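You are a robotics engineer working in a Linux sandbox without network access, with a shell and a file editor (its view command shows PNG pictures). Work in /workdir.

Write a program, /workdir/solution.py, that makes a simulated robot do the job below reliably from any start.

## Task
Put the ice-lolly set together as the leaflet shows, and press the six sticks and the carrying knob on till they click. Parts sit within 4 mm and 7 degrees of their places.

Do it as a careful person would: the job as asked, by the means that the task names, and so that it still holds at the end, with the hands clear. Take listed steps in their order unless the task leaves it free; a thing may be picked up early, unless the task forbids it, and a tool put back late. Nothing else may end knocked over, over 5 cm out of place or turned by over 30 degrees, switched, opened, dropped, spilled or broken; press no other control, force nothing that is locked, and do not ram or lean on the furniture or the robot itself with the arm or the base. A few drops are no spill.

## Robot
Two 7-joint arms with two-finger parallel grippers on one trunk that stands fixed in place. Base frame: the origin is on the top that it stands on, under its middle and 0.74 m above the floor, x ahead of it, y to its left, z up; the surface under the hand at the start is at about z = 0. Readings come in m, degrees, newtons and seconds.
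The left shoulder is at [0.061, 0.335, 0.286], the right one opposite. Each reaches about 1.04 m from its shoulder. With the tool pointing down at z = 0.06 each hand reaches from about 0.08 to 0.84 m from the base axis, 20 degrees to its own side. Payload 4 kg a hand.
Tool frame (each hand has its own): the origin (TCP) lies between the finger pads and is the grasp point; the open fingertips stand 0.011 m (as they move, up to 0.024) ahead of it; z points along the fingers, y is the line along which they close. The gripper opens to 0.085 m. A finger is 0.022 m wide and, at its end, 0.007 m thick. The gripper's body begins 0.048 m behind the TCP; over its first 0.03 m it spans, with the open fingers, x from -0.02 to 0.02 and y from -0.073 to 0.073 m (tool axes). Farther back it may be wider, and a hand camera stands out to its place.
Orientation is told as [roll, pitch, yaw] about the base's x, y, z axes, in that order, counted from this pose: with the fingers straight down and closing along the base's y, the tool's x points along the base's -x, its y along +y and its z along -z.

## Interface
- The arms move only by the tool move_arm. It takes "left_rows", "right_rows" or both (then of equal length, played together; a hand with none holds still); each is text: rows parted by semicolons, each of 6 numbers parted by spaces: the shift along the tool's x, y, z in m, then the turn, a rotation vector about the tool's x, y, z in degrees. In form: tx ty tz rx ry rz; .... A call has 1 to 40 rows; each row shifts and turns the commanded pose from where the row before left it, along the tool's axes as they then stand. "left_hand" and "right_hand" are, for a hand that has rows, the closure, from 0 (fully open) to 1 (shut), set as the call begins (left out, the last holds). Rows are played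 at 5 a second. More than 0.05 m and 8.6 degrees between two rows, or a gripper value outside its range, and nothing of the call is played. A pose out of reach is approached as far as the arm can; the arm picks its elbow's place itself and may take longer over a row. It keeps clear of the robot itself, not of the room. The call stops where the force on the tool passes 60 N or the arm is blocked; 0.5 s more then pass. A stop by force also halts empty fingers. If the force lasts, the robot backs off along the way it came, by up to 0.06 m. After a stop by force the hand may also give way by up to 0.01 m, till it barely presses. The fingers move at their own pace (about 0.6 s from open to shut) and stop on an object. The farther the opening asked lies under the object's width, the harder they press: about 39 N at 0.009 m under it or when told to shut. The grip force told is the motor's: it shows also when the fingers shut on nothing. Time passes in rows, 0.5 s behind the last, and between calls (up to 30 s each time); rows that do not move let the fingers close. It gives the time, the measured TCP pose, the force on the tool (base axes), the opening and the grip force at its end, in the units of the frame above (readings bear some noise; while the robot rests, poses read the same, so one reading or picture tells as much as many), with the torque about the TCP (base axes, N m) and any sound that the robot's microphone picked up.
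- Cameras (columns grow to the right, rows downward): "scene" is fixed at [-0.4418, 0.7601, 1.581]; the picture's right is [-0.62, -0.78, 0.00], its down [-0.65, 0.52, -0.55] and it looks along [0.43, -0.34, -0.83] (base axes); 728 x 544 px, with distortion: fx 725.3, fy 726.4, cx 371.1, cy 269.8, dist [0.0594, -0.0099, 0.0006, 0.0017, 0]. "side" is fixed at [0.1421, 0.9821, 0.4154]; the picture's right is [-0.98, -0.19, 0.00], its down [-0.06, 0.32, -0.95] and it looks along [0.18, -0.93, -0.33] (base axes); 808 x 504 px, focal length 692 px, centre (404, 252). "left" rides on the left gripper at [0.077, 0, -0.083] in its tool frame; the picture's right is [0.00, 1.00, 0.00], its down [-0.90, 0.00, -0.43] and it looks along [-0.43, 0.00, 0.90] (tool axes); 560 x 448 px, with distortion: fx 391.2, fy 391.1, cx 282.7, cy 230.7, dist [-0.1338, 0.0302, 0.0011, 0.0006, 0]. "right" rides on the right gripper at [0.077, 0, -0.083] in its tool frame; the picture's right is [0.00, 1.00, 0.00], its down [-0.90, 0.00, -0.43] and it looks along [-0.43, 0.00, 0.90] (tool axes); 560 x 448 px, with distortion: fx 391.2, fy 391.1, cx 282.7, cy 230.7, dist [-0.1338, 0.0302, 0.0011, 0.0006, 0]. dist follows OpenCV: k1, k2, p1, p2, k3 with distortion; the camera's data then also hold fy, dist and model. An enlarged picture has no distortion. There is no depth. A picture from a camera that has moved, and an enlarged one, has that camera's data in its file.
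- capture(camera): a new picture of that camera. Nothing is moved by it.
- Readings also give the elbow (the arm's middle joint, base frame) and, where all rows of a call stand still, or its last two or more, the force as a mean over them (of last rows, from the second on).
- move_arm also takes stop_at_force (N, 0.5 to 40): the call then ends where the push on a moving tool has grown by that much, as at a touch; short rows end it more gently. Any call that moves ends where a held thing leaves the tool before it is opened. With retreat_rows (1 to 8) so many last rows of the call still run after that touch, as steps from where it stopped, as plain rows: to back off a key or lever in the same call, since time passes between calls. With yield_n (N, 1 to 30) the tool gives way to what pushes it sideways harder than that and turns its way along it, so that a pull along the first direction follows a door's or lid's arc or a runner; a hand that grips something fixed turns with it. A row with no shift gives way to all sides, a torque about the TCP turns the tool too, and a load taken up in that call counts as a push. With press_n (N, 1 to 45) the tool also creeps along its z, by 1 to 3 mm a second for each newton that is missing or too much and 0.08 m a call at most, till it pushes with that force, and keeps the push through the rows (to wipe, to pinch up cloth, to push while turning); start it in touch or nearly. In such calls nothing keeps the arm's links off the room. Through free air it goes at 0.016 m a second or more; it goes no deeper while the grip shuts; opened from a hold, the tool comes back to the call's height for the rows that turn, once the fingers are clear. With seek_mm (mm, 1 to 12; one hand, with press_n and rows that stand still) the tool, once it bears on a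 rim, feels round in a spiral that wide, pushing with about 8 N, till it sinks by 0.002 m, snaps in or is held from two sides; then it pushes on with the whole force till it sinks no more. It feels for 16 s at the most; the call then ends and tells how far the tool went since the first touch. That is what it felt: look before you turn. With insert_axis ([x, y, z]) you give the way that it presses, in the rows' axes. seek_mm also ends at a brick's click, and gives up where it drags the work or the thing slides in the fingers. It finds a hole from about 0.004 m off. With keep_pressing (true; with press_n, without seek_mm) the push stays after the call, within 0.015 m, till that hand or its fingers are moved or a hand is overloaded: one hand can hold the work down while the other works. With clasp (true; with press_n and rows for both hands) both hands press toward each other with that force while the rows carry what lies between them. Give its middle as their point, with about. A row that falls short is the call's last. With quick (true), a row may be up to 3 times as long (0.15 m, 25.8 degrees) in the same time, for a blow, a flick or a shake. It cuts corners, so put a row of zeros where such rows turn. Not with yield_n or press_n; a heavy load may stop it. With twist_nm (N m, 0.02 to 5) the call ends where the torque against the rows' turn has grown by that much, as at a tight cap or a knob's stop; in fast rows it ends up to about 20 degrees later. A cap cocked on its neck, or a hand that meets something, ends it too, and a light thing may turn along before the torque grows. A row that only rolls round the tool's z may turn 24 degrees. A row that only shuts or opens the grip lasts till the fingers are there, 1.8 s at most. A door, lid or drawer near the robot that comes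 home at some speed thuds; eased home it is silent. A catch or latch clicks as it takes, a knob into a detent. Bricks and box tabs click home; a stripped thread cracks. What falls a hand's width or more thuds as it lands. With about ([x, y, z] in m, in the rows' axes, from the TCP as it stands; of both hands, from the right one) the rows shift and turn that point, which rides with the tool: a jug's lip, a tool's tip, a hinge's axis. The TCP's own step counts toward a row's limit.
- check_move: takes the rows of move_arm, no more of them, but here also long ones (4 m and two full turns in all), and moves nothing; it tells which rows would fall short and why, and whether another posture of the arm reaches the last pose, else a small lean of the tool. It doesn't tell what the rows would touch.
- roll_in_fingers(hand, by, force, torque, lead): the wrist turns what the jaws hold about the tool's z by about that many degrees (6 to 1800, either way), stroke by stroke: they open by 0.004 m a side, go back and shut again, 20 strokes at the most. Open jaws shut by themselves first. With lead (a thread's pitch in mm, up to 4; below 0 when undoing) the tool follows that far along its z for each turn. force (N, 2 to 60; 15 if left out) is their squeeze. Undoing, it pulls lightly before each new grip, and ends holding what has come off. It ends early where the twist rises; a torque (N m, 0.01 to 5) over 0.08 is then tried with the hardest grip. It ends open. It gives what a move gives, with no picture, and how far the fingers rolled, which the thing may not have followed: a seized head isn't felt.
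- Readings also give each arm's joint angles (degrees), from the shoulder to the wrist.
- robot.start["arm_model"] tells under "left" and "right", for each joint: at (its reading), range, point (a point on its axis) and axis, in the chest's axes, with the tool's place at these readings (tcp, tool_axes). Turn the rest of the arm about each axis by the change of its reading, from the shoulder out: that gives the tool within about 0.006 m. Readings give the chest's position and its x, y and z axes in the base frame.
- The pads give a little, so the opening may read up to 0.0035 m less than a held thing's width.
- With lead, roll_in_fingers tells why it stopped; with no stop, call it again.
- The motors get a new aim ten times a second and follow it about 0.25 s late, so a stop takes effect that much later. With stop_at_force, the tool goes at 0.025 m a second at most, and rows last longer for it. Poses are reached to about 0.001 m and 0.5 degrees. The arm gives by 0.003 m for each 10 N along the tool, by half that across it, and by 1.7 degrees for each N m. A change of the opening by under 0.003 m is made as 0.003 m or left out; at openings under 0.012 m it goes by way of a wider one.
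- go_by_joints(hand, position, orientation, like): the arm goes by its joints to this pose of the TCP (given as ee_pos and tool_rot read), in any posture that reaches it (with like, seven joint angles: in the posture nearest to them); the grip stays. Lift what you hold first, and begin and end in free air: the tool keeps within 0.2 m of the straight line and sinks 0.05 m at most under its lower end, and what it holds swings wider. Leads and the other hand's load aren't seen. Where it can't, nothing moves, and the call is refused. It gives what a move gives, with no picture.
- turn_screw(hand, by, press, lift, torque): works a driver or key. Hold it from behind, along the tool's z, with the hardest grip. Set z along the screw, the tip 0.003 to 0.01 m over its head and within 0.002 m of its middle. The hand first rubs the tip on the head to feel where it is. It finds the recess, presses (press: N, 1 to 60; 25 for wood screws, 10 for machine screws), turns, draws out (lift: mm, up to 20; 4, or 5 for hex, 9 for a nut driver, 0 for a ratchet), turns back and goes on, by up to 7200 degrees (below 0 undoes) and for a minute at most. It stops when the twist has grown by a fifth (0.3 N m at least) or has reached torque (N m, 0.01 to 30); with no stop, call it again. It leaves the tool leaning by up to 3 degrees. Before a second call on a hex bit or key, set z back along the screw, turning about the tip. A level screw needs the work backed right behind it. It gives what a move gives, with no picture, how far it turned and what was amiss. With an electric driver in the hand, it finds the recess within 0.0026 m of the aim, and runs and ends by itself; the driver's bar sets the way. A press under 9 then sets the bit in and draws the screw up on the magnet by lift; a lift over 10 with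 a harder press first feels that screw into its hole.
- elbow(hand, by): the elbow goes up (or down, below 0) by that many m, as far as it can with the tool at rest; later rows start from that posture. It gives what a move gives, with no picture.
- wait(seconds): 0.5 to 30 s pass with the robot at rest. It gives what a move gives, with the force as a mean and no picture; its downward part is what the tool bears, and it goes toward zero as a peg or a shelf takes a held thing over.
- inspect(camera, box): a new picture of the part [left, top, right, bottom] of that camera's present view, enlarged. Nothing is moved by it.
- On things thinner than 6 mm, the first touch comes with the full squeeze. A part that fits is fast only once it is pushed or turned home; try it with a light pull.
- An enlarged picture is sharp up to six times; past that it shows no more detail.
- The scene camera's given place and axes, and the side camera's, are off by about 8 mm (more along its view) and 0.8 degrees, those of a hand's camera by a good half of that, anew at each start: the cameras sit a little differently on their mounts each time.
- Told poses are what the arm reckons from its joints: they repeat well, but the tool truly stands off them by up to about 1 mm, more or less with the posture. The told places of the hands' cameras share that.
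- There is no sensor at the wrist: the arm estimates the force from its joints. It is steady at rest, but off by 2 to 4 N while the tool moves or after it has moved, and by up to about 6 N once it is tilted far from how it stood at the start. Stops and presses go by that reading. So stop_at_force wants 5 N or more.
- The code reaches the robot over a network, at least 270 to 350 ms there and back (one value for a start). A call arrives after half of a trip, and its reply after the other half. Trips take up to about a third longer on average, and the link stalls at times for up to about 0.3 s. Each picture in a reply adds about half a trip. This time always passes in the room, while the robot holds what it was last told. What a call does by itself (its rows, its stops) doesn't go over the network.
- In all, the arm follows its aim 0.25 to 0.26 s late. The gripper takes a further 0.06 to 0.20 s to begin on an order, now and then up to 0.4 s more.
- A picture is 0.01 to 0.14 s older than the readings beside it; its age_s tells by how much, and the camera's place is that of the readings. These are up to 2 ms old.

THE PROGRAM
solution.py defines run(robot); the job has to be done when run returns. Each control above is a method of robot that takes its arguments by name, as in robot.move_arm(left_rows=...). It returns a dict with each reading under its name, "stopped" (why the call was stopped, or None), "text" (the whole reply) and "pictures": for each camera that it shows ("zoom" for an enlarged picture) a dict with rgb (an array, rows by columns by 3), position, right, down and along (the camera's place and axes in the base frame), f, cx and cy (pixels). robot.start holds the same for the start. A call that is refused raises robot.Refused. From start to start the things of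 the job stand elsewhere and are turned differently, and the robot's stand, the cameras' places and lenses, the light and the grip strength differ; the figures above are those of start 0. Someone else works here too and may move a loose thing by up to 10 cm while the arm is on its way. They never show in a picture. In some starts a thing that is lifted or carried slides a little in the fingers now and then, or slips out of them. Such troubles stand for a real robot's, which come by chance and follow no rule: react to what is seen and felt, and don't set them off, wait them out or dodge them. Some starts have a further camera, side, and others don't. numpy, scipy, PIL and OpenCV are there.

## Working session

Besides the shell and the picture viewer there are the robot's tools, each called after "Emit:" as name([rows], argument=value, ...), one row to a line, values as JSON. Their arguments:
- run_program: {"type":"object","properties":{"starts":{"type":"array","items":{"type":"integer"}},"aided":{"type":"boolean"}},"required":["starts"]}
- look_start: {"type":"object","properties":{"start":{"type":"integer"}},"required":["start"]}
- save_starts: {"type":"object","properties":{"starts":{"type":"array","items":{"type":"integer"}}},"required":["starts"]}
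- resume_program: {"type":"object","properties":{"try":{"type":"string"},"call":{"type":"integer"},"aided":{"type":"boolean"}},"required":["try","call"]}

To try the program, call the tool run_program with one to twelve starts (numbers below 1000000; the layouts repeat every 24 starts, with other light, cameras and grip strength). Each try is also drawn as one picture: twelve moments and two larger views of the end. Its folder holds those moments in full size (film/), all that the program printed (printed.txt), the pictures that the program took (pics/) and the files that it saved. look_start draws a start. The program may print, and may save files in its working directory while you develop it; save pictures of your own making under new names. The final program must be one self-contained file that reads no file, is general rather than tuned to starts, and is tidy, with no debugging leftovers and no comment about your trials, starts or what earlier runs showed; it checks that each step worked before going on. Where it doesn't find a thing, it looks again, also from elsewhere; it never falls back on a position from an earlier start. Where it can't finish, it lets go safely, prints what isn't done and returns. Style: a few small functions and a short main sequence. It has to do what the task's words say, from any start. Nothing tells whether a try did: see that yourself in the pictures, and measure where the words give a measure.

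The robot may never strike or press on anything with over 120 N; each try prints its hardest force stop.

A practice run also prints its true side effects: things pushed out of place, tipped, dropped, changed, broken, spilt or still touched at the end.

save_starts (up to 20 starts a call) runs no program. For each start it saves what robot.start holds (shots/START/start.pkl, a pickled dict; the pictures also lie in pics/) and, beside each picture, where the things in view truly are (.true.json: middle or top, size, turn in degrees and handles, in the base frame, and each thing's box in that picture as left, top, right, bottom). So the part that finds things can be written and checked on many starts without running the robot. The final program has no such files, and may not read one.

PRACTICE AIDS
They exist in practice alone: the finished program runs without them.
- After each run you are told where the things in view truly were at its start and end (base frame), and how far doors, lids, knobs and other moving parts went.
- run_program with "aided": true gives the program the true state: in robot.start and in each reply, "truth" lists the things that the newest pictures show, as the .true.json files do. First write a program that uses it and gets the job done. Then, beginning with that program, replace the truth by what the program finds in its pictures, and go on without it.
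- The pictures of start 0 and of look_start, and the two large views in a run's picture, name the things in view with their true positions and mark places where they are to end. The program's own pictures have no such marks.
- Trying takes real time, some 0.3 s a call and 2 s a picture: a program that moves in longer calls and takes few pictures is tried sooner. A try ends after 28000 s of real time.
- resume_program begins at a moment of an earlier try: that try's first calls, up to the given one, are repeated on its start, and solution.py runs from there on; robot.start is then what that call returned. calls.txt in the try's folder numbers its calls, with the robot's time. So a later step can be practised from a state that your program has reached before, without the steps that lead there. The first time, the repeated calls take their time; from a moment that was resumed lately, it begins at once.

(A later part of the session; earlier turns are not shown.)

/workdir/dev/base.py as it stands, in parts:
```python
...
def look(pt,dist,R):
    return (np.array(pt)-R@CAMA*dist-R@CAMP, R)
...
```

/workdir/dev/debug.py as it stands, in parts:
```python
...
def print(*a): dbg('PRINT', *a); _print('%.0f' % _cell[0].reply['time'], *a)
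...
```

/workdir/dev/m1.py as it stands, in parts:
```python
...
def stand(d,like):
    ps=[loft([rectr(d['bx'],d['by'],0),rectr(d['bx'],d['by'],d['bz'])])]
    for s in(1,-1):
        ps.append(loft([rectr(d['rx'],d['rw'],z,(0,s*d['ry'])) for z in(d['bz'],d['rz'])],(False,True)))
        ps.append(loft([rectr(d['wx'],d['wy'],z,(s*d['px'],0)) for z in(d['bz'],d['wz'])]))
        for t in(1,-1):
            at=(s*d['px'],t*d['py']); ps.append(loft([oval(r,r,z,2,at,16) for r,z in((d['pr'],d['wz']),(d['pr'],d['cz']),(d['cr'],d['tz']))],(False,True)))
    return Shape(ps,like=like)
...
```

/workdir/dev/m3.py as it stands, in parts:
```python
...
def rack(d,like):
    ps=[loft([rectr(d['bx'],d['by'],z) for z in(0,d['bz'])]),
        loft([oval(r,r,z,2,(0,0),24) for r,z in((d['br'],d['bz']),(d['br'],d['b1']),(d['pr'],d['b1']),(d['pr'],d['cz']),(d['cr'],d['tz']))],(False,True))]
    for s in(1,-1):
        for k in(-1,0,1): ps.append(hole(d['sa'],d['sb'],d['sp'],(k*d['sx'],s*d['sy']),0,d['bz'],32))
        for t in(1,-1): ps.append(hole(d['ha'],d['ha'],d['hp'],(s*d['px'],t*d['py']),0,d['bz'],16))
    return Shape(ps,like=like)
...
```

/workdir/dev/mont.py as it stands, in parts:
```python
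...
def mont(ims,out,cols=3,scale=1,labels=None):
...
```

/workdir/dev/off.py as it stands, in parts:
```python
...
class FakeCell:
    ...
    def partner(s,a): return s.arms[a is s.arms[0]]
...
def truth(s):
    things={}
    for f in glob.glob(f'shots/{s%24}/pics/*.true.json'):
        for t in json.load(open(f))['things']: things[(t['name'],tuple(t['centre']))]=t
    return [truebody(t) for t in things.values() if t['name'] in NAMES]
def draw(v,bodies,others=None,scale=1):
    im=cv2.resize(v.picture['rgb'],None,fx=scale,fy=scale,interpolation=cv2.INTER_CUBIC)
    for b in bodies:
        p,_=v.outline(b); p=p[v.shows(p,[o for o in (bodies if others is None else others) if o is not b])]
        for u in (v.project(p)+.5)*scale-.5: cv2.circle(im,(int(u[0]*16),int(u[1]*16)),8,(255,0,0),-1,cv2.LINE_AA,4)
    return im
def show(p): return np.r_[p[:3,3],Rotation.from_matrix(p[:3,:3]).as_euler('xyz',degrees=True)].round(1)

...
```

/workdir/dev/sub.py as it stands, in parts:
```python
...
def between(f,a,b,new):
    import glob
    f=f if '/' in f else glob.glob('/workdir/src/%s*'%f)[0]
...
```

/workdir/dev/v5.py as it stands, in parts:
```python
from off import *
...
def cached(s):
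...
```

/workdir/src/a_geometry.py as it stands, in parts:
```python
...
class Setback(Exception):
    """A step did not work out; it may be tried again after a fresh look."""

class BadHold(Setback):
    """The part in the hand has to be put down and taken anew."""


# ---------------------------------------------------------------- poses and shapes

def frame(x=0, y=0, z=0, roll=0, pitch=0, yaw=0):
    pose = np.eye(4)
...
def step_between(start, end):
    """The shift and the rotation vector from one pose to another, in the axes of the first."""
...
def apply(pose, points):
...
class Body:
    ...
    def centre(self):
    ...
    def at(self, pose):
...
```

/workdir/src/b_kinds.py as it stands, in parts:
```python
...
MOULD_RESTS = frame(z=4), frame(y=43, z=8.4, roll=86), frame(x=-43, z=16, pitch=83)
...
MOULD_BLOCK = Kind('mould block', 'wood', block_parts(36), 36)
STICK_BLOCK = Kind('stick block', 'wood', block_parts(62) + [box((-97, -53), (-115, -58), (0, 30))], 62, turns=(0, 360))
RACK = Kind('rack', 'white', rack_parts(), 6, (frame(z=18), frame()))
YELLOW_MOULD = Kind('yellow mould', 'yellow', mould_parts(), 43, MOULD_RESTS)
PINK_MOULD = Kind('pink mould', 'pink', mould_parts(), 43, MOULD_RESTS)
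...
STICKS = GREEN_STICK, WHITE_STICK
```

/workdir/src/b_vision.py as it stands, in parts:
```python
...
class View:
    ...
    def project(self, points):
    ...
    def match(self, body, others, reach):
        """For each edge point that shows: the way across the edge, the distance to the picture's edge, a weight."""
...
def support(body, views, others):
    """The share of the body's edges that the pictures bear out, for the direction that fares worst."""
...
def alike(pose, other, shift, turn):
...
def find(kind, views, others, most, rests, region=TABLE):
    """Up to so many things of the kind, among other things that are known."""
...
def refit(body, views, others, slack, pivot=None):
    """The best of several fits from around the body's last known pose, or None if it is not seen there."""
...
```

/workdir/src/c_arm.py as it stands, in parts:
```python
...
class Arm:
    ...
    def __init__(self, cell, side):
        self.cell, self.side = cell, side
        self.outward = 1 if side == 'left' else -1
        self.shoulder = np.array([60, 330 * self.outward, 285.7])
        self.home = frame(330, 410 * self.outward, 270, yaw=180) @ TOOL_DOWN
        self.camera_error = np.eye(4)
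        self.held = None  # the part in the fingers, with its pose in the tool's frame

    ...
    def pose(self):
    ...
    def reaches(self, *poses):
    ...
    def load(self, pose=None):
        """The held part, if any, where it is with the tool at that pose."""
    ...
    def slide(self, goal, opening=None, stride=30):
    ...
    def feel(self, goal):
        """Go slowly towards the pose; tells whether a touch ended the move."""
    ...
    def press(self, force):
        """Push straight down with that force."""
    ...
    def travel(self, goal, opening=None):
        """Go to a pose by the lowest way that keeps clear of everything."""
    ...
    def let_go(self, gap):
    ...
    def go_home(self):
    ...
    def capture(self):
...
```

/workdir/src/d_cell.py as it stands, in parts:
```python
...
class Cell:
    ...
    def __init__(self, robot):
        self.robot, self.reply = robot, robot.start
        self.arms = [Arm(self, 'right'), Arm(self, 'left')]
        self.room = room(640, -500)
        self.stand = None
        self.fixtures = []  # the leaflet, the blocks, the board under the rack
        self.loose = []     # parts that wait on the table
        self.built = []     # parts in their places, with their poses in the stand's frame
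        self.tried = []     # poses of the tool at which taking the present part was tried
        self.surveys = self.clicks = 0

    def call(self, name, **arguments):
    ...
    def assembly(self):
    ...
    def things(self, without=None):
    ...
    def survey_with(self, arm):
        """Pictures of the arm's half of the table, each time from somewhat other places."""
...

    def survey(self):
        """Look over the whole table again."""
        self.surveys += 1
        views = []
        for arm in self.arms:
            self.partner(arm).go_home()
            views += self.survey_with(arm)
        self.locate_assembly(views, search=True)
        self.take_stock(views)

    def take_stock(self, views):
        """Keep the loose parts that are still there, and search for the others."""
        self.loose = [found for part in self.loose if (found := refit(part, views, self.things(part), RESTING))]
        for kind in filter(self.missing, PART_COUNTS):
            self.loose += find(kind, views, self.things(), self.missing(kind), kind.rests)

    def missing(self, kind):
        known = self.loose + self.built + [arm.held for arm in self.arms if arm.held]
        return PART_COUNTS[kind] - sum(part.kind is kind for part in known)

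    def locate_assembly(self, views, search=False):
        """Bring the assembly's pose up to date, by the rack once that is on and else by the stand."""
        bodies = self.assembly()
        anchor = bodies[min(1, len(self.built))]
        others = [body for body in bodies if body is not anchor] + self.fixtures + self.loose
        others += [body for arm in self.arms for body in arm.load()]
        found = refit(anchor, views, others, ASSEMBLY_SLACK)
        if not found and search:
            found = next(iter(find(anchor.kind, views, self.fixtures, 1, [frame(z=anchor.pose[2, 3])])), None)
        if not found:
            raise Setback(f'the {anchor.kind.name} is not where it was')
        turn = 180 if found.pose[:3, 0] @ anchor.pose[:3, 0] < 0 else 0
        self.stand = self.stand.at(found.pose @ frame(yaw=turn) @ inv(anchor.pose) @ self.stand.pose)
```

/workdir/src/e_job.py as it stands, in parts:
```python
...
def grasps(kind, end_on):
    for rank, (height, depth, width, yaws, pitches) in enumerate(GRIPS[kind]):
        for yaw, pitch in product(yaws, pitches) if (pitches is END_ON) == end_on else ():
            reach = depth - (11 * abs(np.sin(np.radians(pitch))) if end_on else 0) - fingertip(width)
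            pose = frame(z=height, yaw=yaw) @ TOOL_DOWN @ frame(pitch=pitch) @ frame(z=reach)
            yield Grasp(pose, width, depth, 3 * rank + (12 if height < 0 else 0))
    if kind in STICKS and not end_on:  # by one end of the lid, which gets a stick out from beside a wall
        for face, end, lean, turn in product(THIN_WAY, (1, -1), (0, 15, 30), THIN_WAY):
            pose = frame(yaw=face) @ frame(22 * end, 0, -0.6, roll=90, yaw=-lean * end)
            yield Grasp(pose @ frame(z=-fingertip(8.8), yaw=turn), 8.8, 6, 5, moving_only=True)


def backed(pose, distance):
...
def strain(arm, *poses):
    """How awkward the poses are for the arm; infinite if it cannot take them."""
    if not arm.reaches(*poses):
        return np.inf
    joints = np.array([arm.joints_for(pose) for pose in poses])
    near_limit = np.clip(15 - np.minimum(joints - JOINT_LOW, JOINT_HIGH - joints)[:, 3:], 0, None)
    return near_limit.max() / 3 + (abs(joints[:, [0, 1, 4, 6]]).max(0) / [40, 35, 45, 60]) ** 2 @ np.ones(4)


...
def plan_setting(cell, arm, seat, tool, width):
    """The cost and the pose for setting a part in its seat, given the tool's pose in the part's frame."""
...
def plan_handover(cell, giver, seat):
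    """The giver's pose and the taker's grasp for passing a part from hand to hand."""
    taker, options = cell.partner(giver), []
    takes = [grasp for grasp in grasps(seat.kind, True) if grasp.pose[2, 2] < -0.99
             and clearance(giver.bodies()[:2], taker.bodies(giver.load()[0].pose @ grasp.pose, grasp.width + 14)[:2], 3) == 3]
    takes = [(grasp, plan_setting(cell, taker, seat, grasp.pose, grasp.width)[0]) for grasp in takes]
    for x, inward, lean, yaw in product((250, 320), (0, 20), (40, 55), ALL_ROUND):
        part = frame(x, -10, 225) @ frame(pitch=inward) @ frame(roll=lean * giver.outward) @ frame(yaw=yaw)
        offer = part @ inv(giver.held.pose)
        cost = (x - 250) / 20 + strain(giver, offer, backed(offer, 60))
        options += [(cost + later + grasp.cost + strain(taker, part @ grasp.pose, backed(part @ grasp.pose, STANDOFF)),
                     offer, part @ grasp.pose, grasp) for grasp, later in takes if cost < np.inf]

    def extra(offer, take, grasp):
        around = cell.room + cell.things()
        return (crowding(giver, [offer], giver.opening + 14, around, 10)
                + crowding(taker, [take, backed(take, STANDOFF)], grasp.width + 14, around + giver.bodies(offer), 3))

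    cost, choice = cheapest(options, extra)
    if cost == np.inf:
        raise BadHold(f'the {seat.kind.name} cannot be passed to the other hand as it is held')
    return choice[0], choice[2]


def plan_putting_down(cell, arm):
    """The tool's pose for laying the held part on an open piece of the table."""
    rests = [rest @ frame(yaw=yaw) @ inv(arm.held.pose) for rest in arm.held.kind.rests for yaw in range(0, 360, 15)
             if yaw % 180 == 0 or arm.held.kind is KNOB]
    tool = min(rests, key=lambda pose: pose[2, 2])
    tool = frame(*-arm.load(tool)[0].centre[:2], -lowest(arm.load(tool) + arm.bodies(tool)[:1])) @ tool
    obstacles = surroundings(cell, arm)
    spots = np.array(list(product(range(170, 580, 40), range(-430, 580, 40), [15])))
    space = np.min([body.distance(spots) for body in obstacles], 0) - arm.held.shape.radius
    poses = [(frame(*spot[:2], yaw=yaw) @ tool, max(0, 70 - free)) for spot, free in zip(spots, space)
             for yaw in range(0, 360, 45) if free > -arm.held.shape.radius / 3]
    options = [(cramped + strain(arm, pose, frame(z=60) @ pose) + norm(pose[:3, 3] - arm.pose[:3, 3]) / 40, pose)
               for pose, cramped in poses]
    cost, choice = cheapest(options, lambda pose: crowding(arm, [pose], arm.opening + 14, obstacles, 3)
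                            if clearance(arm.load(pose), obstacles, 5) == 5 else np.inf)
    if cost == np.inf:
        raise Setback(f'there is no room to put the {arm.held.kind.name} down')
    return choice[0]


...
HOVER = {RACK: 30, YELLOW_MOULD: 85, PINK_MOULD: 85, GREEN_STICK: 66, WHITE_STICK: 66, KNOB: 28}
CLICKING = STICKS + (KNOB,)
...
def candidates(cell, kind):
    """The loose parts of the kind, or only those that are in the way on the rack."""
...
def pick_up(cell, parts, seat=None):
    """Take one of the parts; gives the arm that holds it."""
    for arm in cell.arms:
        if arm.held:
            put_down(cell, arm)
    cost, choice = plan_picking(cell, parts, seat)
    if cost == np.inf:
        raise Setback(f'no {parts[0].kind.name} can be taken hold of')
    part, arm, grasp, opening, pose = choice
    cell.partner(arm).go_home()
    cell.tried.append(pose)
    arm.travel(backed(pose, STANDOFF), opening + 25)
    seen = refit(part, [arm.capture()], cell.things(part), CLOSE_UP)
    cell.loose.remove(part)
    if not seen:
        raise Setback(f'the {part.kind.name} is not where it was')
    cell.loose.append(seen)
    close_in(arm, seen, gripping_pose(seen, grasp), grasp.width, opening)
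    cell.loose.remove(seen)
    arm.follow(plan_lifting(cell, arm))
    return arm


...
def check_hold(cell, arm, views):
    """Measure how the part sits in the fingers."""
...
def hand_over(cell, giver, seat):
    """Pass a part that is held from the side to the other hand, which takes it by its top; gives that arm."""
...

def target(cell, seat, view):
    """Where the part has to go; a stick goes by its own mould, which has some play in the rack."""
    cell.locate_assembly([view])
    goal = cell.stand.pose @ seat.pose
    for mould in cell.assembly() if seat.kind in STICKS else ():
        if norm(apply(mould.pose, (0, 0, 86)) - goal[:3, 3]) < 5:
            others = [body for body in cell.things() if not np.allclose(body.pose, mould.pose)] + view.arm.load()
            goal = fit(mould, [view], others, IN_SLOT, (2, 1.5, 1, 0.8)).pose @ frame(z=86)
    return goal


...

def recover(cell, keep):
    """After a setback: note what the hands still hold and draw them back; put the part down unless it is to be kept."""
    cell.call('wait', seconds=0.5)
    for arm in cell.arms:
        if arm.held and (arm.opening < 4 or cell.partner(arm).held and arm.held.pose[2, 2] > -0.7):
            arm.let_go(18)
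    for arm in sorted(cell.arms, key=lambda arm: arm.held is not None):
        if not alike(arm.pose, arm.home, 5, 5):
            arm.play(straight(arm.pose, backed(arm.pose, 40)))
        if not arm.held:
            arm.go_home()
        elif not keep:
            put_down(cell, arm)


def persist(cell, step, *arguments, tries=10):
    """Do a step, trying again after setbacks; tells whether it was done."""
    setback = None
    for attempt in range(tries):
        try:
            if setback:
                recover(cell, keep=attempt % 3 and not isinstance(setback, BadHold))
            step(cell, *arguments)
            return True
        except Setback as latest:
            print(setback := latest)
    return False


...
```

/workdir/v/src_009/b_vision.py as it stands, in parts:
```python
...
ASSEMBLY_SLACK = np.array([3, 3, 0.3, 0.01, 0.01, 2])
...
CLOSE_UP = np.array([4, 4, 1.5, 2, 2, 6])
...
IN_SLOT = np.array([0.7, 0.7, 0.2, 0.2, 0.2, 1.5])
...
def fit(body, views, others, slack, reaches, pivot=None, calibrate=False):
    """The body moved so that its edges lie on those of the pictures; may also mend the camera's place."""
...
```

```bash
cd /workdir; cut -c1-190 runs/010_start5/log.txt | sed -n 28,130p
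```

```text
 36    78  .  L 9 _hand=0 337.3 50.8 242.9 w85.2 F 0.6 1.2 -0.9 q [16,14,-27,105,-2,57,58] ey307 
 38    83  .  L 14  329.4 410.9 269.8 w85.2 F -1.8 0.2 -1.3 q [-13,-1,4,115,0,66,16] ey334 
 38    83 find leaflet 478s ['0.69 509.0 55.5 0.0 -0.0 -0.0 0.1']
 38    83 find stick block 21s ['0.44 406.4 -200.1 -0.0 0.0 -0.0 -89.8']
 38    83 find mould block 9s ['0.49 410.1 328.6 -0.0 -0.0 -0.0 80.8']
 38    83 room 0.0s (np.int64(703), np.int64(-532))
 38    83 find rack 126s ['0.52 231.9 341.1 18.0 0.0 0.0 77.2']
 38    83 find yellow mould 66s ['0.73 331.8 546.0 -1.3 0.6 0.3 47.0', '0.61 458.0 144.8 1.5 0.4 -0.5 100.8', '0.53 475.0 538.7 0.8 -0.2 -0.2 143.3']
 38    83 find pink mould 19s ['0.73 628.0 392.9 -1.4 -0.4 -0.4 37.3', '0.66 523.6 321.5 -2.0 0.1 -0.4 80.2', '0.58 366.8 259.3 5.7 0.4 -0.4 80.9']
 38    83 find knob 156s ['0.50 311.3 -124.6 29.6 0.4 0.1 1.6']
 38    83 find green stick 22s ['0.47 147.2 3.9 15.3 101.4 0.6 44.5', '0.46 458.0 57.7 14.6 102.1 0.1 165.1', '0.42 268.1 -224.2 13.1 102.5 0.0 9.4']
 38    83 find white stick 87s ['0.60 332.0 -383.6 13.2 103.8 -0.3 -112.0', '0.57 546.4 -277.1 13.2 103.8 -1.2 -40.3', '0.52 375.1 -200.1 61.3 0.4 0.3 90.2']
 38    83 plan_picking 0.2s ('11', 'green stick', '147.2 3.9 15.3 101.4 0.6 44.5', 'left', 48.5, 62.5, '150.5 0.6 27.2 0.6 -12.4 134.4')
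 38    83 plan_picking 0.1s ('11', 'green stick', '147.2 3.9 15.3 101.4 0.6 44.5', 'left', 48.5, 62.5, '150.5 0.6 27.2 0.6 -12.4 134.4')
 38    83 plan_picking 2.4s ('66', 'green stick', '458.0 57.7 14.6 102.1 0.1 165.1', 'right', 8.8, 22.8, '480.4 56.4 38.7 -12.1 -0.1 -14.9')
 38    83 plan_picking 0.2s ('11', 'green stick', '458.0 57.7 14.6 102.1 0.1 165.1', 'right', 48.5, 62.5, '458.5 59.6 26.6 0.1 -0.1 -104.9')
 38    83 plan_picking 0.2s ('11', 'green stick', '458.0 57.7 14.6 102.1 0.1 165.1', 'right', 48.5, 62.5, '458.5 59.6 26.6 0.1 -0.1 -104.9')
 39   117  .  R 16 _hand=0 458.0 58.5 108.6 w85.2 F -0.2 0.2 0.0 q [30,47,-28,78,23,60,14] ey-183 
 39   117    off -1.3 -0.1 3.0 -0.2 -0.1 -0.1
 40   119  . elbow R 1 by=0.1 458.3 58.3 109.0 w85.2 F 0.1 0.0 0.7 q [41,44,-6,79,5,57,27] ey-141 
 41   119 refit green stick v41 sup 0.48 d 1.0 -0.7 1.1 0.4 -0.1 -0.1 at 457.3 58.8 13.8 102.4 0.2 165.1
 42   121  .  R 2 _hand=0.27 457.0 59.6 58.6 w62.4 F -1.0 -1.1 0.3 q [42,49,-5,80,6,52,26] ey-124 
 42   121    off -1.6 -0.4 2.1 -0.1 -0.3 -0.1
 43   123  .  R 1 force=9 457.5 58.4 23.1 w61.9 F 0.9 -0.5 1.2 q [42,52,-5,82,6,48,26] ey-114 
 43   123    off -2.4 0.3 2.6 0.0 -0.3 -0.1
 44   125  .  R 1 _hand=0.99 457.6 58.7 23.4 w48.7 F 0.3 -0.4 0.9 q [42,52,-5,82,6,48,26] ey-114 
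 44   125    off -2.1 0.3 2.3 -0.1 -0.3 -0.1
 45   127  .  R 5  457.5 57.2 96.0 w48.7 F 0.6 -0.6 -0.4 q [42,46,-4,79,5,57,28] ey-133 
 45   127    off -1.4 0.3 2.4 0.1 -0.5 -0.0
 45   127 plan_putting_down 0.2s 496.5 -430.3 23.4 0.1 -0.3 -179.9
 46   133  .  R 20  495.7 -432.1 58.3 w48.7 F -0.1 0.5 0.1 q [-4,38,13,105,-12,38,24] ey-355 
 47   135  .  R 1 force=9 496.9 -431.5 23.4 w48.7 F -1.0 0.5 2.2 q [-5,42,11,106,-13,33,25] ey-362 
 48   136  .  R 1 _hand=0.26 496.4 -431.5 22.2 w63.1 F 0.0 0.1 0.5 q [-5,42,11,106,-13,33,25] ey-362 
 49   138  .  R 3  496.7 -431.8 107.7 w63.1 F 0.9 -0.9 0.4 q [-2,33,16,103,-11,45,23] ey-343 
 49   138 plan_picking 0.1s ('13', 'green stick', '268.1 -224.2 13.1 102.5 0.0 9.4', 'left', 48.5, 62.5, '268.5 -226.2 25.0 0.0 -0.5 99.4')
 49   138 plan_picking 0.1s ('13', 'green stick', '268.1 -224.2 13.1 102.5 0.0 9.4', 'left', 48.5, 62.5, '268.5 -226.2 25.0 0.0 -0.5 99.4')
 49   138 plan_picking 0.1s ('21', 'white stick', '332.0 -383.6 13.2 103.8 -0.3 -112.0', 'right', 9, 23, '355.0 -392.7 35.6 0.3 -11.2 158.0')
 49   138 plan_picking 0.1s ('21', 'white stick', '332.0 -383.6 13.2 103.8 -0.3 -112.0', 'right', 9, 23, '355.0 -392.7 35.6 0.3 -11.2 158.0')
 49   138 plan_picking 0.1s ('6', 'white stick', '546.4 -277.1 13.2 103.8 -1.2 -40.3', 'right', 48.5, 62.5, '544.7 -278.7 25.0 1.2 1.8 -130.3')
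 49   138 plan_picking 0.1s ('6', 'white stick', '546.4 -277.1 13.2 103.8 -1.2 -40.3', 'right', 48.5, 62.5, '544.7 -278.7 25.0 1.2 1.8 -130.3')
 49   138 plan_picking 0.3s ('15', 'rack', '231.9 341.1 18.0 0.0 0.0 77.2', 'left', 20, 34, '238.9 341.4 53.3 0.0 -20.0 -177.8')
 50   141  .  R 7  329.6 -410.6 269.7 w63.1 F -0.2 -1.1 -0.6 q [2,-1,18,115,1,66,16] ey-336 
 51   143  .  L 5 _hand=0.31 267.6 343.1 132.9 w59.3 F -1.2 1.1 0.0 q [-4,19,-1,127,1,54,0] ey345 
 52   143 refit rack v52 sup 0.71 d -0.8 1.0 -1.3 -0.2 0.3 0.1 at 230.7 340.6 16.7 -0.2 0.3 77.4
 53   145  .  L 2 _hand=0.6 248.4 342.2 84.5 w34.3 F -0.4 0.8 -0.1 q [-3,25,1,133,0,42,2] ey346 
 54   147  .  L 1 force=9 237.2 341.7 52.2 w34.3 F -0.2 2.0 -1.0 q [-3,30,1,137,0,33,2] ey348 
 55   149  .  L 1 _hand=0.99 237.1 341.6 52.2 w19.7 F -0.3 2.5 -0.9 q [-3,30,1,137,0,33,2] ey347 
 56   150  .  L 5  236.8 341.9 127.6 w19.7 F -2.1 -0.1 -2.3 q [-3,17,1,132,0,51,2] ey342 
 57   154  .  L 11  343.2 71.4 148.2 w19.7 F -1.9 0.4 -2.2 q [25,31,-8,100,-12,63,-41] ey242 
 57   154    off 2.1 -0.5 0.6 -0.1 -0.1 -0.3
 58   154 refit rack v58 sup 0.68 d 1.3 0.6 -0.0 0.1 -0.1 -0.1 at 336.4 70.4 112.7 0.1 -0.2 90.0
 58   154 check_hold 0.3s 5.8 -0.7 35.7 19.5 -5.2 104.4
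 58   154 refit stand v58 sup 0.15 NONE at 335.5 68.2 -0.0 -0.0 -0.0 -90.2
 58   154 PRINT the stand is not where it was
 59   156  . wait R 1 conds=0.5 330.1 -410.5 269.6 w63.1 F -0.3 -0.8 -0.6 q [2,-1,18,115,1,66,16] ey-336 
 60   157  .  L 1  358.4 76.5 185.0 w19.7 F 0.2 1.2 -3.4 q [24,29,-8,96,-12,70,-42] ey251 
 60   157    off 2.3 -0.7 0.1 -0.1 -0.1 -0.5
 61   158  .  L 2  343.6 70.2 148.9 w19.7 F 0.8 0.1 -2.6 q [25,31,-8,100,-12,63,-41] ey241 
 62   158 refit rack v62 sup 0.67 d -0.4 -0.1 -0.3 0.0 0.1 0.1 at 336.8 68.9 113.2 0.2 -0.2 90.1
 62   158 check_hold 0.2s 5.9 -0.4 35.9 19.5 -5.1 104.4
 62   158 refit stand v62 sup 0.16 NONE at 335.5 68.2 -0.0 -0.0 -0.0 -90.2
 62   158 PRINT the stand is not where it was
 63   160  . wait R 1 conds=0.5 330.1 -410.4 269.6 w63.1 F -0.3 -0.8 -0.6 q [2,-1,18,115,1,66,16] ey-336 
 64   161  .  L 1  358.0 75.0 185.3 w19.7 F -0.8 0.7 -1.7 q [24,29,-8,96,-11,70,-42] ey250 
 65   163  .  L 2  343.2 70.8 148.9 w19.7 F 1.0 1.5 -2.5 q [25,31,-8,101,-12,63,-41] ey242 
 66   163 refit rack v66 sup 0.68 d 0.3 -0.4 0.3 -0.1 -0.0 -0.0 at 336.9 69.7 113.5 -0.1 -0.1 90.2
 66   163 check_hold 0.3s 6.2 -0.5 35.5 19.5 -5.2 104.4
 66   163 refit stand v66 sup 0.15 NONE at 335.5 68.2 -0.0 -0.0 -0.0 -90.2
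 66   163 PRINT the stand is not where it was
 67   165  . wait R 1 conds=0.5 330.1 -410.4 269.6 w63.1 F -0.6 -0.8 -0.5 q [2,-1,18,115,1,66,16] ey-336 
 68   166  .  L 1  357.9 74.9 186.1 w19.7 F 1.0 0.0 -4.1 q [24,29,-8,96,-11,70,-42] ey251 
 68   166 PRINT there is no room to put the rack down
 69   168  . wait R 1 conds=0.5 330.0 -410.5 269.6 w63.1 F -0.4 -0.8 -0.9 q [2,-1,18,115,1,66,16] ey-336 
 70   169  .  L 1  372.4 79.6 222.8 w19.7 F -1.0 1.5 -2.1 q [23,28,-7,90,-11,77,-42] ey258 
 71   170  .  L 4  343.6 69.7 148.6 w19.7 F 0.0 0.9 -0.2 q [26,31,-8,101,-12,63,-41] ey241 
 72   170 refit rack v72 sup 0.68 d 0.1 0.6 -0.4 0.1 0.0 0.0 at 336.8 68.7 112.7 -0.2 -0.1 90.2
 72   170 check_hold 0.2s 5.8 -0.8 36.1 19.4 -5.1 104.4
 72   170 refit stand v72 sup 0.15 NONE at 335.5 68.2 -0.0 -0.0 -0.0 -90.2
 72   170 PRINT the stand is not where it was
 73   173  . wait R 1 conds=0.5 330.1 -410.4 269.6 w63.1 F -0.2 -0.8 -0.7 q [2,-1,18,115,1,66,16] ey-336 
 74   174  .  L 1  358.1 74.9 184.5 w19.7 F -0.3 1.2 -1.7 q [24,29,-7,96,-12,70,-42] ey250 
 74   174    off 2.3 -1.1 0.6 -0.0 0.0 -0.0
 75   175  .  L 2  343.4 69.7 149.2 w19.7 F -0.1 1.3 -1.5 q [26,31,-8,101,-12,63,-41] ey241 
 76   175 refit rack v76 sup 0.68 d 0.2 -0.4 0.4 -0.1 -0.0 0.0 at 336.9 68.9 113.7 -0.2 -0.1 90.3
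 76   175 check_hold 0.2s 6.0 -0.9 35.6 19.5 -5.1 104.3
 76   175 refit stand v76 sup 0.15 NONE at 335.5 68.2 -0.0 -0.0 -0.0 -90.2
 76   175 PRINT the stand is not where it was
 77   177  . wait R 1 conds=0.5 330.1 -410.4 269.6 w63.1 F -0.4 -1.0 -0.6 q [2,-1,18,115,1,66,16] ey-336 
 78   178  .  L 1  358.7 74.5 185.9 w19.7 F 0.3 1.6 -2.4 q [24,29,-7,96,-12,70,-42] ey250 
 78   178    off 2.2 -0.6 0.2 -0.1 0.1 -0.0
 78   178 PRINT there is no room to put the rack down
 79   180  . wait R 1 conds=0.5 330.1 -410.4 269.6 w63.1 F -0.4 -0.6 -0.6 q [2,-1,18,115,1,66,16] ey-336 
 80   181  .  L 1  373.2 78.8 222.5 w19.7 F -2.3 1.0 -4.1 q [24,28,-7,90,-11,77,-42] ey257 
 81   182  .  L 4  343.3 69.9 148.8 w19.7 F -0.1 2.6 -4.0 q [26,31,-8,101,-12,63,-41] ey241 
 82   182 refit rack v82 sup 0.69 d -0.3 0.0 0.1 -0.0 0.1 0.0 at 336.7 68.9 113.4 -0.1 -0.1 90.3
 82   182 check_hold 0.3s 5.9 -0.6 35.5 19.5 -5.0 104.3
 82   182 refit stand v82 sup 0.15 NONE at 335.5 68.2 -0.0 -0.0 -0.0 -90.2
 82   182 PRINT the stand is not where it was
 83   185  . wait R 1 conds=0.5 330.1 -410.4 269.6 w63.1 F -0.4 -0.8 -0.4 q [2,-1,18,115,1,66,16] ey-336 
 84   186  .  L 1  358.3 74.7 185.2 w19.7 F -0.3 0.2 -0.8 q [24,29,-7,96,-12,70,-42] ey250 
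 84   186    off 2.1 -0.8 0.2 -0.1 -0.1 -0.5
 85   187  .  L 2  343.5 70.1 148.3 w19.7 F -0.4 1.6 -2.0 q [26,31,-8,100,-12,63,-41] ey241 
 86   187 refit rack v86 sup 0.69 d 0.1 -0.3 0.0 -0.0 -0.0 -0.0 at 337.2 69.2 113.0 -0.0 -0.2 90.2
```

```bash
cd /workdir; grep -n -B8 -A14 "caught" runs/010_start8/log.txt | cut -c1-260 | head -70; grep PRINT runs/010_start8/log.txt
```

```text
315-229   472 refit green stick v229 sup 0.44 d 0.3 -0.0 0.3 0.1 1.3 -0.2 at 372.7 1.6 174.2 0.2 1.1 89.5
316-229   472 check_hold 0.2s 0.4 0.1 34.0 -0.2 0.6 179.6
317-229   472 refit rack v229 sup 0.53 d 0.2 0.0 -0.0 -0.0 0.0 0.0 at 332.3 67.7 84.8 0.0 0.0 -90.0
318-229   472 target 0.1s 0.7 -0.5 0.0 0.0 0.0 -0.1
319-230   474  .  R 1  372.0 0.2 207.8 w10.1 F 1.5 0.2 -0.3 q [28,27,-28,93,14,62,30] ey-247 
320-231   477  .  R 2 force=9 372.0 0.4 163.6 w10.1 F 0.1 -0.3 -1.4 q [29,31,-26,97,16,55,28] ey-234 stopped in row 2 (right hand): the force on the tool changed by as much as was asked; the commanded pose now lies on the row's line, as far along as the tool g
321-231   477    off 0.4 0.5 -22.3 0.1 0.0 0.4
322-232   478  .  R 2  372.0 0.0 208.2 w10.1 F 0.3 -1.8 -0.5 q [28,28,-28,93,14,62,30] ey-246 
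323:232   478 PRINT the green stick caught on its way into its seat
324-233   479  . wait R 1 conds=0.5 372.1 -0.3 208.8 w10.1 F 0.3 -1.7 -0.6 q [28,27,-28,93,14,62,30] ey-247 
325-234   480  .  R 1  371.7 -0.8 249.8 w10.1 F 0.5 -1.8 0.2 q [27,25,-28,89,12,69,32] ey-256 
326-235   482  .  R 2  372.2 0.6 207.4 w10.1 F 0.4 -1.5 -0.4 q [28,28,-28,93,14,62,31] ey-246 
327-236   482 refit green stick v236 sup 0.39 d 0.1 0.0 -0.1 -0.1 -1.4 0.1 at 372.4 1.4 173.4 -0.1 -1.4 90.1
328-236   482 check_hold 0.2s 0.4 0.1 34.0 -0.1 -0.8 179.5
329-236   482 refit rack v236 sup 0.53 d 0.0 -0.0 0.0 -0.0 -0.0 -0.0 at 332.3 67.7 84.8 -0.0 0.0 -90.0
330-236   482 target 0.1s -0.0 0.0 -0.0 -0.0 -0.0 0.0
331-237   483  .  R 1  372.0 2.1 207.8 w10.1 F 0.8 -2.1 -0.6 q [29,28,-27,92,14,63,30] ey-241 
332-238   487  .  R 2 force=9 372.6 2.6 144.6 w10.1 F 0.7 0.2 5.8 q [30,33,-25,98,17,53,27] ey-222 
333-238   487    off 0.8 0.5 -3.3 -0.4 0.6 -0.3
334-239   490  .  R 12 ess_n=32 373.3 2.9 140.7 w10.1 F -2.3 -6.6 31.7 q [30,33,-25,98,18,53,27] ey-221 heard: snap
335-240   492  .  R 1 _hand=0.79 373.3 2.6 141.0 w17.5 F 0.2 -0.5 0.1 q [30,33,-25,98,18,53,28] ey-221 
336-241   493  .  R 2  371.8 1.8 159.3 w17.5 F 0.8 0.6 -2.1 q [30,32,-26,97,17,56,28] ey-226 
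337-241   493    off -0.7 -1.6 16.7 -0.2 -0.4 0.1
--
383-279   571 refit white stick v279 sup 0.39 d 0.1 -0.0 0.9 -0.2 0.6 0.0 at 292.0 134.5 173.1 -0.0 0.5 90.0
384-279   571 check_hold 0.2s -0.6 0.0 30.3 0.2 0.9 -179.9
385-279   571 refit rack v279 sup 0.56 d 0.1 0.0 -0.0 -0.0 -0.0 -0.0 at 332.4 68.0 84.7 -0.0 0.0 -90.1
386-279   571 target 0.2s 0.7 -0.4 0.0 0.0 0.0 0.1
387-280   573  .  R 1  292.3 133.6 202.6 w10.1 F 1.5 0.2 -0.1 q [49,35,-24,80,14,67,16] ey-153 
388-281   576  .  R 2 force=9 291.7 133.8 160.4 w10.1 F 1.8 -0.2 -1.6 q [49,38,-23,84,16,61,14] ey-140 stopped in row 2 (right hand): the force on the tool changed by as much as was asked; the commanded pose now lies on the row's line, as far along as the tool
389-281   576    off 0.8 -0.6 -22.8 0.2 -0.1 0.0
390-282   577  .  R 2  292.1 133.1 202.8 w10.1 F 1.6 -0.7 -1.1 q [48,35,-24,81,14,66,16] ey-155 
391:282   577 PRINT the white stick caught on its way into its seat
392-283   578  . wait R 1 conds=0.5 292.1 133.5 203.3 w10.1 F 1.6 -1.0 -1.1 q [49,35,-24,81,14,66,16] ey-155 
393-284   579  .  R 1  291.8 131.4 243.3 w10.1 F 0.8 -1.2 -2.1 q [48,32,-25,77,13,72,17] ey-167 
394-285   581  .  R 2  292.7 133.4 203.4 w10.1 F 0.6 -1.4 0.1 q [48,35,-24,81,14,66,16] ey-155 
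395-286   581 refit white stick v286 sup 0.38 d 0.1 -0.2 0.6 -0.0 0.4 -0.3 at 292.8 133.5 173.7 -0.1 0.2 89.7
396-286   581 check_hold 0.2s -0.5 0.2 29.7 0.3 1.3 -179.6
397-286   581 refit rack v286 sup 0.57 d 0.4 -0.3 -0.1 -0.0 -0.0 0.1 at 332.1 67.5 84.6 -0.0 0.0 -90.0
398-286   581 target 0.2s -0.2 0.1 -0.0 -0.0 -0.0 -0.1
399-287   583  .  R 1  291.9 133.0 202.6 w10.1 F 1.0 -0.7 0.5 q [48,35,-25,82,14,66,16] ey-157 
400-288   586  .  R 2 force=9 292.1 134.1 138.2 w10.1 F 0.4 -0.2 1.5 q [49,39,-23,87,16,56,15] ey-136 heard: snap
401-289   587  .  R 1 _hand=0.79 292.2 132.9 136.9 w17.5 F -0.4 -0.3 -0.4 q [49,39,-23,87,16,56,15] ey-136 
402-290   588  .  R 2  292.4 132.8 173.0 w17.5 F 1.0 -2.1 -1.7 q [48,36,-24,84,15,61,16] ey-149 
403-291   590  .  R 2 _hand=0.38 292.9 131.7 223.8 w52.8 F 0.7 -0.8 -1.0 q [48,33,-25,80,14,68,17] ey-166 
404-292   590 refit white stick v292 sup 0.40 d 0.2 -0.6 -0.4 0.0 0.2 0.4 at 291.5 133.3 106.3 0.0 0.2 -89.5
405-292   590 plan_picking 0.1s ('20', 'white stick', '157.4 -5.8 9.5 103.3 0.5 -65.0', 'left', 48.5, 62.5, '155.4 -6.9 23.9 -0.5 1.3 -155.0')
 46   129 PRINT the stand is not where it was
 50   133 PRINT the stand is not where it was
232   478 PRINT the green stick caught on its way into its seat
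282   577 PRINT the white stick caught on its way into its seat
336   683 PRINT The set is put together.
```

View /workdir/runs/010_start5/o058_stand.jpg

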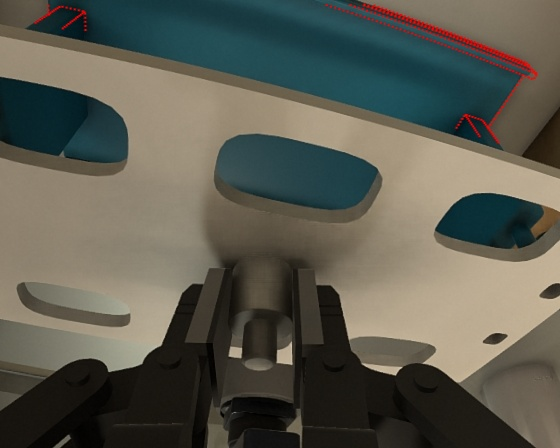

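```bash
cd /workdir; cp -r src src_bak1; cat > /tmp/e1.py <<'EOF'
import sys; sys.path.insert(0,'dev'); from sub import *
sub('a_','''class BadHold(Setback):
    """The part in the hand has to be put down and taken anew."""
''','''class BadHold(Setback):
    """The part in the hand has to be put down and taken anew."""


class Moved(Setback):
    """The stand has to be searched for."""
''')
sub('b_kinds',"62, turns=(0, 360))","62,\n                   turns=(-150, -30))")
sub('c_',"frame(330, 410 * self.outward, 270, yaw=180)","frame(330, 50 + 460 * self.outward, 270, yaw=180)")
sub('e_',"[40, 35, 45, 60]","[25, 35, 45, 60]")
sub('e_',"frame(22 * end, 0, -0.6","frame(24 * end, 0, -0.6")
sub('d_','''        self.surveys = self.clicks = 0
''','''        self.source = None  # the pose from which the present part was taken
        self.surveys = self.clicks = 0
''')
between('d_','    def survey(self):','    def take_stock','''    def survey(self):
        """Look over the whole table again."""
        self.surveys += 1
        views = []
        for arm in self.arms:
            self.partner(arm).go_home()
            views += self.survey_with(arm)
        self.locate_assembly(views, search=True)
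        self.take_stock(views)

    def search_assembly(self):
        """Look for the stand with a free hand."""
        arm = min(self.arms, key=lambda arm: arm.held is not None)
        self.surveys += 1
        self.partner(arm).go_home()
        self.locate_assembly(self.survey_with(arm), search=True)

''')
between('d_','    def locate_assembly',None,'''    def locate_assembly(self, views, search=False):
        """Bring the assembly's pose up to date, by the rack once that is on; tells whether it was seen."""
        bodies = self.assembly()
        anchor = bodies[min(1, len(self.built))]
        others = [body for body in bodies if body is not anchor] + self.fixtures + self.loose
        others += [body for arm in self.arms for body in arm.load()]
        found = refit(anchor, views, others, ASSEMBLY_SLACK)
        if not found and search:
            found = next(iter(find(anchor.kind, views, self.fixtures, 1, [frame(z=anchor.pose[2, 3])])), None)
        if found:
            turn = 180 if found.pose[:3, 0] @ anchor.pose[:3, 0] < 0 else 0
            self.stand = self.stand.at(found.pose @ frame(yaw=turn) @ inv(anchor.pose) @ self.stand.pose)
        return found is not None


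''')
sub('e_','''    if cost == np.inf:
        raise Setback(f'there is no room to put the {arm.held.kind.name} down')
    return choice[0]
''','''    pose = choice[0] if choice else cell.source @ inv(arm.held.pose)
    if not arm.reaches(pose):
        raise Setback(f'there is no room to put the {arm.held.kind.name} down')
    return pose
''')
sub('e_','''for laying the held part on an open piece of the table."""
    rests''','''for laying the held part on an open piece of the table, or else where it came from."""
    rests''')
sub('e_','''    cell.loose.remove(seen)
''','''    cell.loose.remove(seen)
    cell.source = seen.pose
''')
between('e_','def target(','def recover(','''def check_stand(cell, arm):
    """Look with the free hand whether the stand is still in its place, since the rack hides it from the other."""
    view = cell.look(arm, cell.stand.pose[:3, 3] + (0, 70 * arm.outward, 20), 340, 180 + 70 * arm.outward, 5)
    seen = refit(cell.stand, [view], cell.things(cell.stand) + cell.partner(arm).load(), ASSEMBLY_SLACK)
    arm.go_home()
    if not seen or not alike(seen.pose, cell.stand.pose, 4, 2):
        raise Moved('the stand is not where it was')


def target(cell, seat, view):
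    """Where the part has to go; a stick goes by its own mould, which has some play in the rack."""
    if cell.built and not cell.locate_assembly([view]):
        raise Moved('the rack is not where it was')
    goal = cell.stand.pose @ seat.pose
    for mould in cell.assembly() if seat.kind in STICKS else ():
        if norm(apply(mould.pose, (0, 0, 86)) - goal[:3, 3]) < 5:
            others = [body for body in cell.things() if not np.allclose(body.pose, mould.pose)] + view.arm.load()
            goal = fit(mould, [view], others, IN_SLOT, (2, 1.5, 1, 0.8)).pose @ frame(z=86)
    return goal


def line_up(cell, arm, seat):
    """Bring the held part right over its seat; gives the pose that it has to go down to."""
    cost, goal = plan_setting(cell, arm, seat, inv(arm.held.pose), arm.opening)
    if cost == np.inf:
        raise BadHold(f'the {seat.kind.name} cannot be set in as it is held')
    turn, hover = inv(cell.stand.pose @ seat.pose) @ goal, frame(z=HOVER[seat.kind])
    cell.partner(arm).go_home()
    arm.travel(goal @ hover @ inv(arm.held.pose))
    if seat.kind is RACK:
        check_stand(cell, cell.partner(arm))
    for _ in range(3):
        view = arm.capture()
        check_hold(cell, arm, [view])
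        goal = target(cell, seat, view) @ turn
        settled = alike(goal @ hover, arm.load()[0].pose, 2.5, 2.5)
        arm.slide(goal @ hover @ inv(arm.held.pose), stride=10)
        if settled:
            break
    return goal


def lower(arm, goal, short):
    """Lower the held part to the goal, nudging it where it catches; tells whether it got near enough."""
    for tries, nudge in enumerate(((0, 0), (0, 0), (0, 1.8), (0, -1.8), (1.8, 0), (-1.8, 0))):
        if tries > 1:
            arm.slide(goal @ frame(*nudge, height + 3) @ inv(arm.held.pose))
        arm.feel(goal @ frame(*nudge, 0.5) @ inv(arm.held.pose))
        height = step_between(goal, arm.load()[0].pose)[2]
        if height < short:
            return True
    return False


def click_home(cell, arm, clicks):
    """Press the held part down till it has clicked since that count; tells whether it did."""
    for force in 32, 44:
        if cell.clicks == clicks:
            arm.press(force)
    return cell.clicks > clicks


def set_in(cell, arm, seat):
    """Lower the held part into its seat, press it till it clicks if it has to, and let go."""
    goal = line_up(cell, arm, seat)
    above, clicks, clicking = arm.pose, cell.clicks, seat.kind in CLICKING
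    if not lower(arm, goal, 8 if clicking else 3) or clicking and not click_home(cell, arm, clicks):
        arm.slide(above)
        raise Setback(f'the {seat.kind.name} did not go home in its seat')
    arm.let_go(7)
    cell.built.append(seat)
    arm.slide(frame(z=35) @ arm.pose)
    arm.slide(backed(frame(z=20) @ arm.pose, 30), arm.opening + 35)


def confirm(cell, seat):
    """Make sure that the part last set in is seen in its seat; if it is not, it counts as loose again."""
    arm, views = min(cell.arms, key=lambda arm: norm(arm.pose[:3, 3] - cell.stand.centre)), []
    for yaw in None, 150, 210:
        views.append(cell.look(arm, cell.assembly()[-1].centre, 260, yaw, 15) if yaw else arm.capture())
        located = seat.kind is RACK or cell.locate_assembly(views)
        *others, expected = cell.fixtures + cell.loose + cell.assembly()
        seen = refit(expected, views, others, CLOSE_UP)
        if located and seen and alike(seen.pose, expected.pose, 3.5, 5):
            return
    if not located:
        raise Moved('the rack is not where it was')
    cell.built.remove(seat)
    cell.loose += [seen] if seen else []
    raise Setback(f'the {seat.kind.name} does not sit in its place')


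def fill(cell, seat):
    """Bring one part into its seat."""
    if seat not in cell.built:
        holders = [arm for arm in cell.arms if arm.held and arm.held.kind is seat.kind]
        arm = holders[0] if holders else pick_up(cell, candidates(cell, seat.kind), seat)
        set_in(cell, arm if arm.held.pose[2, 2] < -0.7 else hand_over(cell, arm, seat), seat)
    confirm(cell, seat)
    cell.tried.clear()


''')
sub('e_','''            step(cell, *arguments)
''','''            if isinstance(setback, Moved):
                cell.search_assembly()
            step(cell, *arguments)
''')
EOF
python3 /tmp/e1.py; cat dev/v7.py
```

```text
from v5 import *
ims=[]
def zoom(v,b,oth,half=70,k=3):
    im=draw(v,[b],oth,k); raw=cv2.resize(v.picture['rgb'],None,fx=k,fy=k,interpolation=cv2.INTER_CUBIC); u=(v.project(b.centre[None])[0]*k).astype(int)
    f=lambda im:np.pad(im,((300,300),(300,300),(0,0)))[u[1]+300-k*half*2//3:u[1]+300+k*half*2//3,u[0]+300-k*half:u[0]+300+k*half]
    return [f(raw),f(im)]
for s in (11,6):
    c0,vs,good,bad=cached(s); sv=[v for v in vs if v.tag=='survey']; oth=good[:5]
    for f in glob.glob(f'shots/{s}/pics/*scene.true.json'):
        print([(t['centre'],t['size'],t['yaw'],t['tilt']) for t in json.load(open(f))['things'] if 'yellow' in t['name']])
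    for T in truth(s):
        if T.kind is YELLOW_MOULD and T.centre[2]<30:
            if 18<T.centre[2]: T=T.at(frame(*T.centre)@frame(yaw=-68-180)@frame(pitch=83)@frame(z=-43))
            v=max(sv,key=lambda v:len(v.match(T,oth,2)[0])); F=fit(T,sv,oth,RESTING,(4,3,2,1.5))
            print(show(T.pose),show(F.pose),support(F,sv,oth)); ims+=zoom(v,F,oth)
mont(ims,'v/a.png',4)
```

```bash
cd /workdir; export OMP_NUM_THREADS=1 OPENBLAS_NUM_THREADS=1; cat > dev/v8.py <<'EOF'
from v5 import *
def zoom(v,b,oth,half=60,k=5):
    im=draw(v,[b],oth,k); raw=cv2.resize(v.picture['rgb'],None,fx=k,fy=k,interpolation=cv2.INTER_CUBIC); u=(v.project(b.centre[None])[0]*k).astype(int)
    P=400;f=lambda im:np.pad(im,((P,P),(P,P),(0,0)))[u[1]+P-k*half*2//3:u[1]+P+k*half*2//3,u[0]+P-k*half:u[0]+P+k*half]
    return [f(raw),f(im)]
if __name__=='__main__':
  ims=[]
  for s in (11,6):
    c0,vs,good,bad=cached(s); oth=good[:5]
    for T in truth(s):
        if T.kind in (YELLOW_MOULD,PINK_MOULD) and T.centre[2]<30:
            best=None
            for rest in MOULD_RESTS[1:]:
                for yaw in range(0,360,10):
                    b=T.at(frame(*T.centre[:2],yaw=yaw)@rest); F=fit(b,vs,oth,np.array([1,1,1,3,3,10]),(4,2)); sp=support(F,vs,oth)
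                    if best is None or sp>best[0]: best=sp,F
            F=best[1]; print(s,T.centre,show(F.pose),best[0]); pickle.dump(F.pose,open('v/lying%d_%d.pkl'%(s,T.centre[0]),'wb'))
            v=max(vs,key=lambda v:len(v.match(F,oth,2)[0])/norm(v.eye-F.centre)); ims+=zoom(v,F,oth)
  mont(ims,'v/a.png',2)
EOF
python3 dev/v8.py
```

```text
11 [293. 602.  21.] [290.8 558.8  14.5   9.   81.4  95.7] 0.37567202943989486
11 [281. 493.  12.] [272.9 449.4  15.   -9.3  81.8  70.9] 0.47261104387205594
6 [308. 275.  12.] [336.  306.9   9.3  87.2   0.3 -41.7] 0.5023243387454225
```

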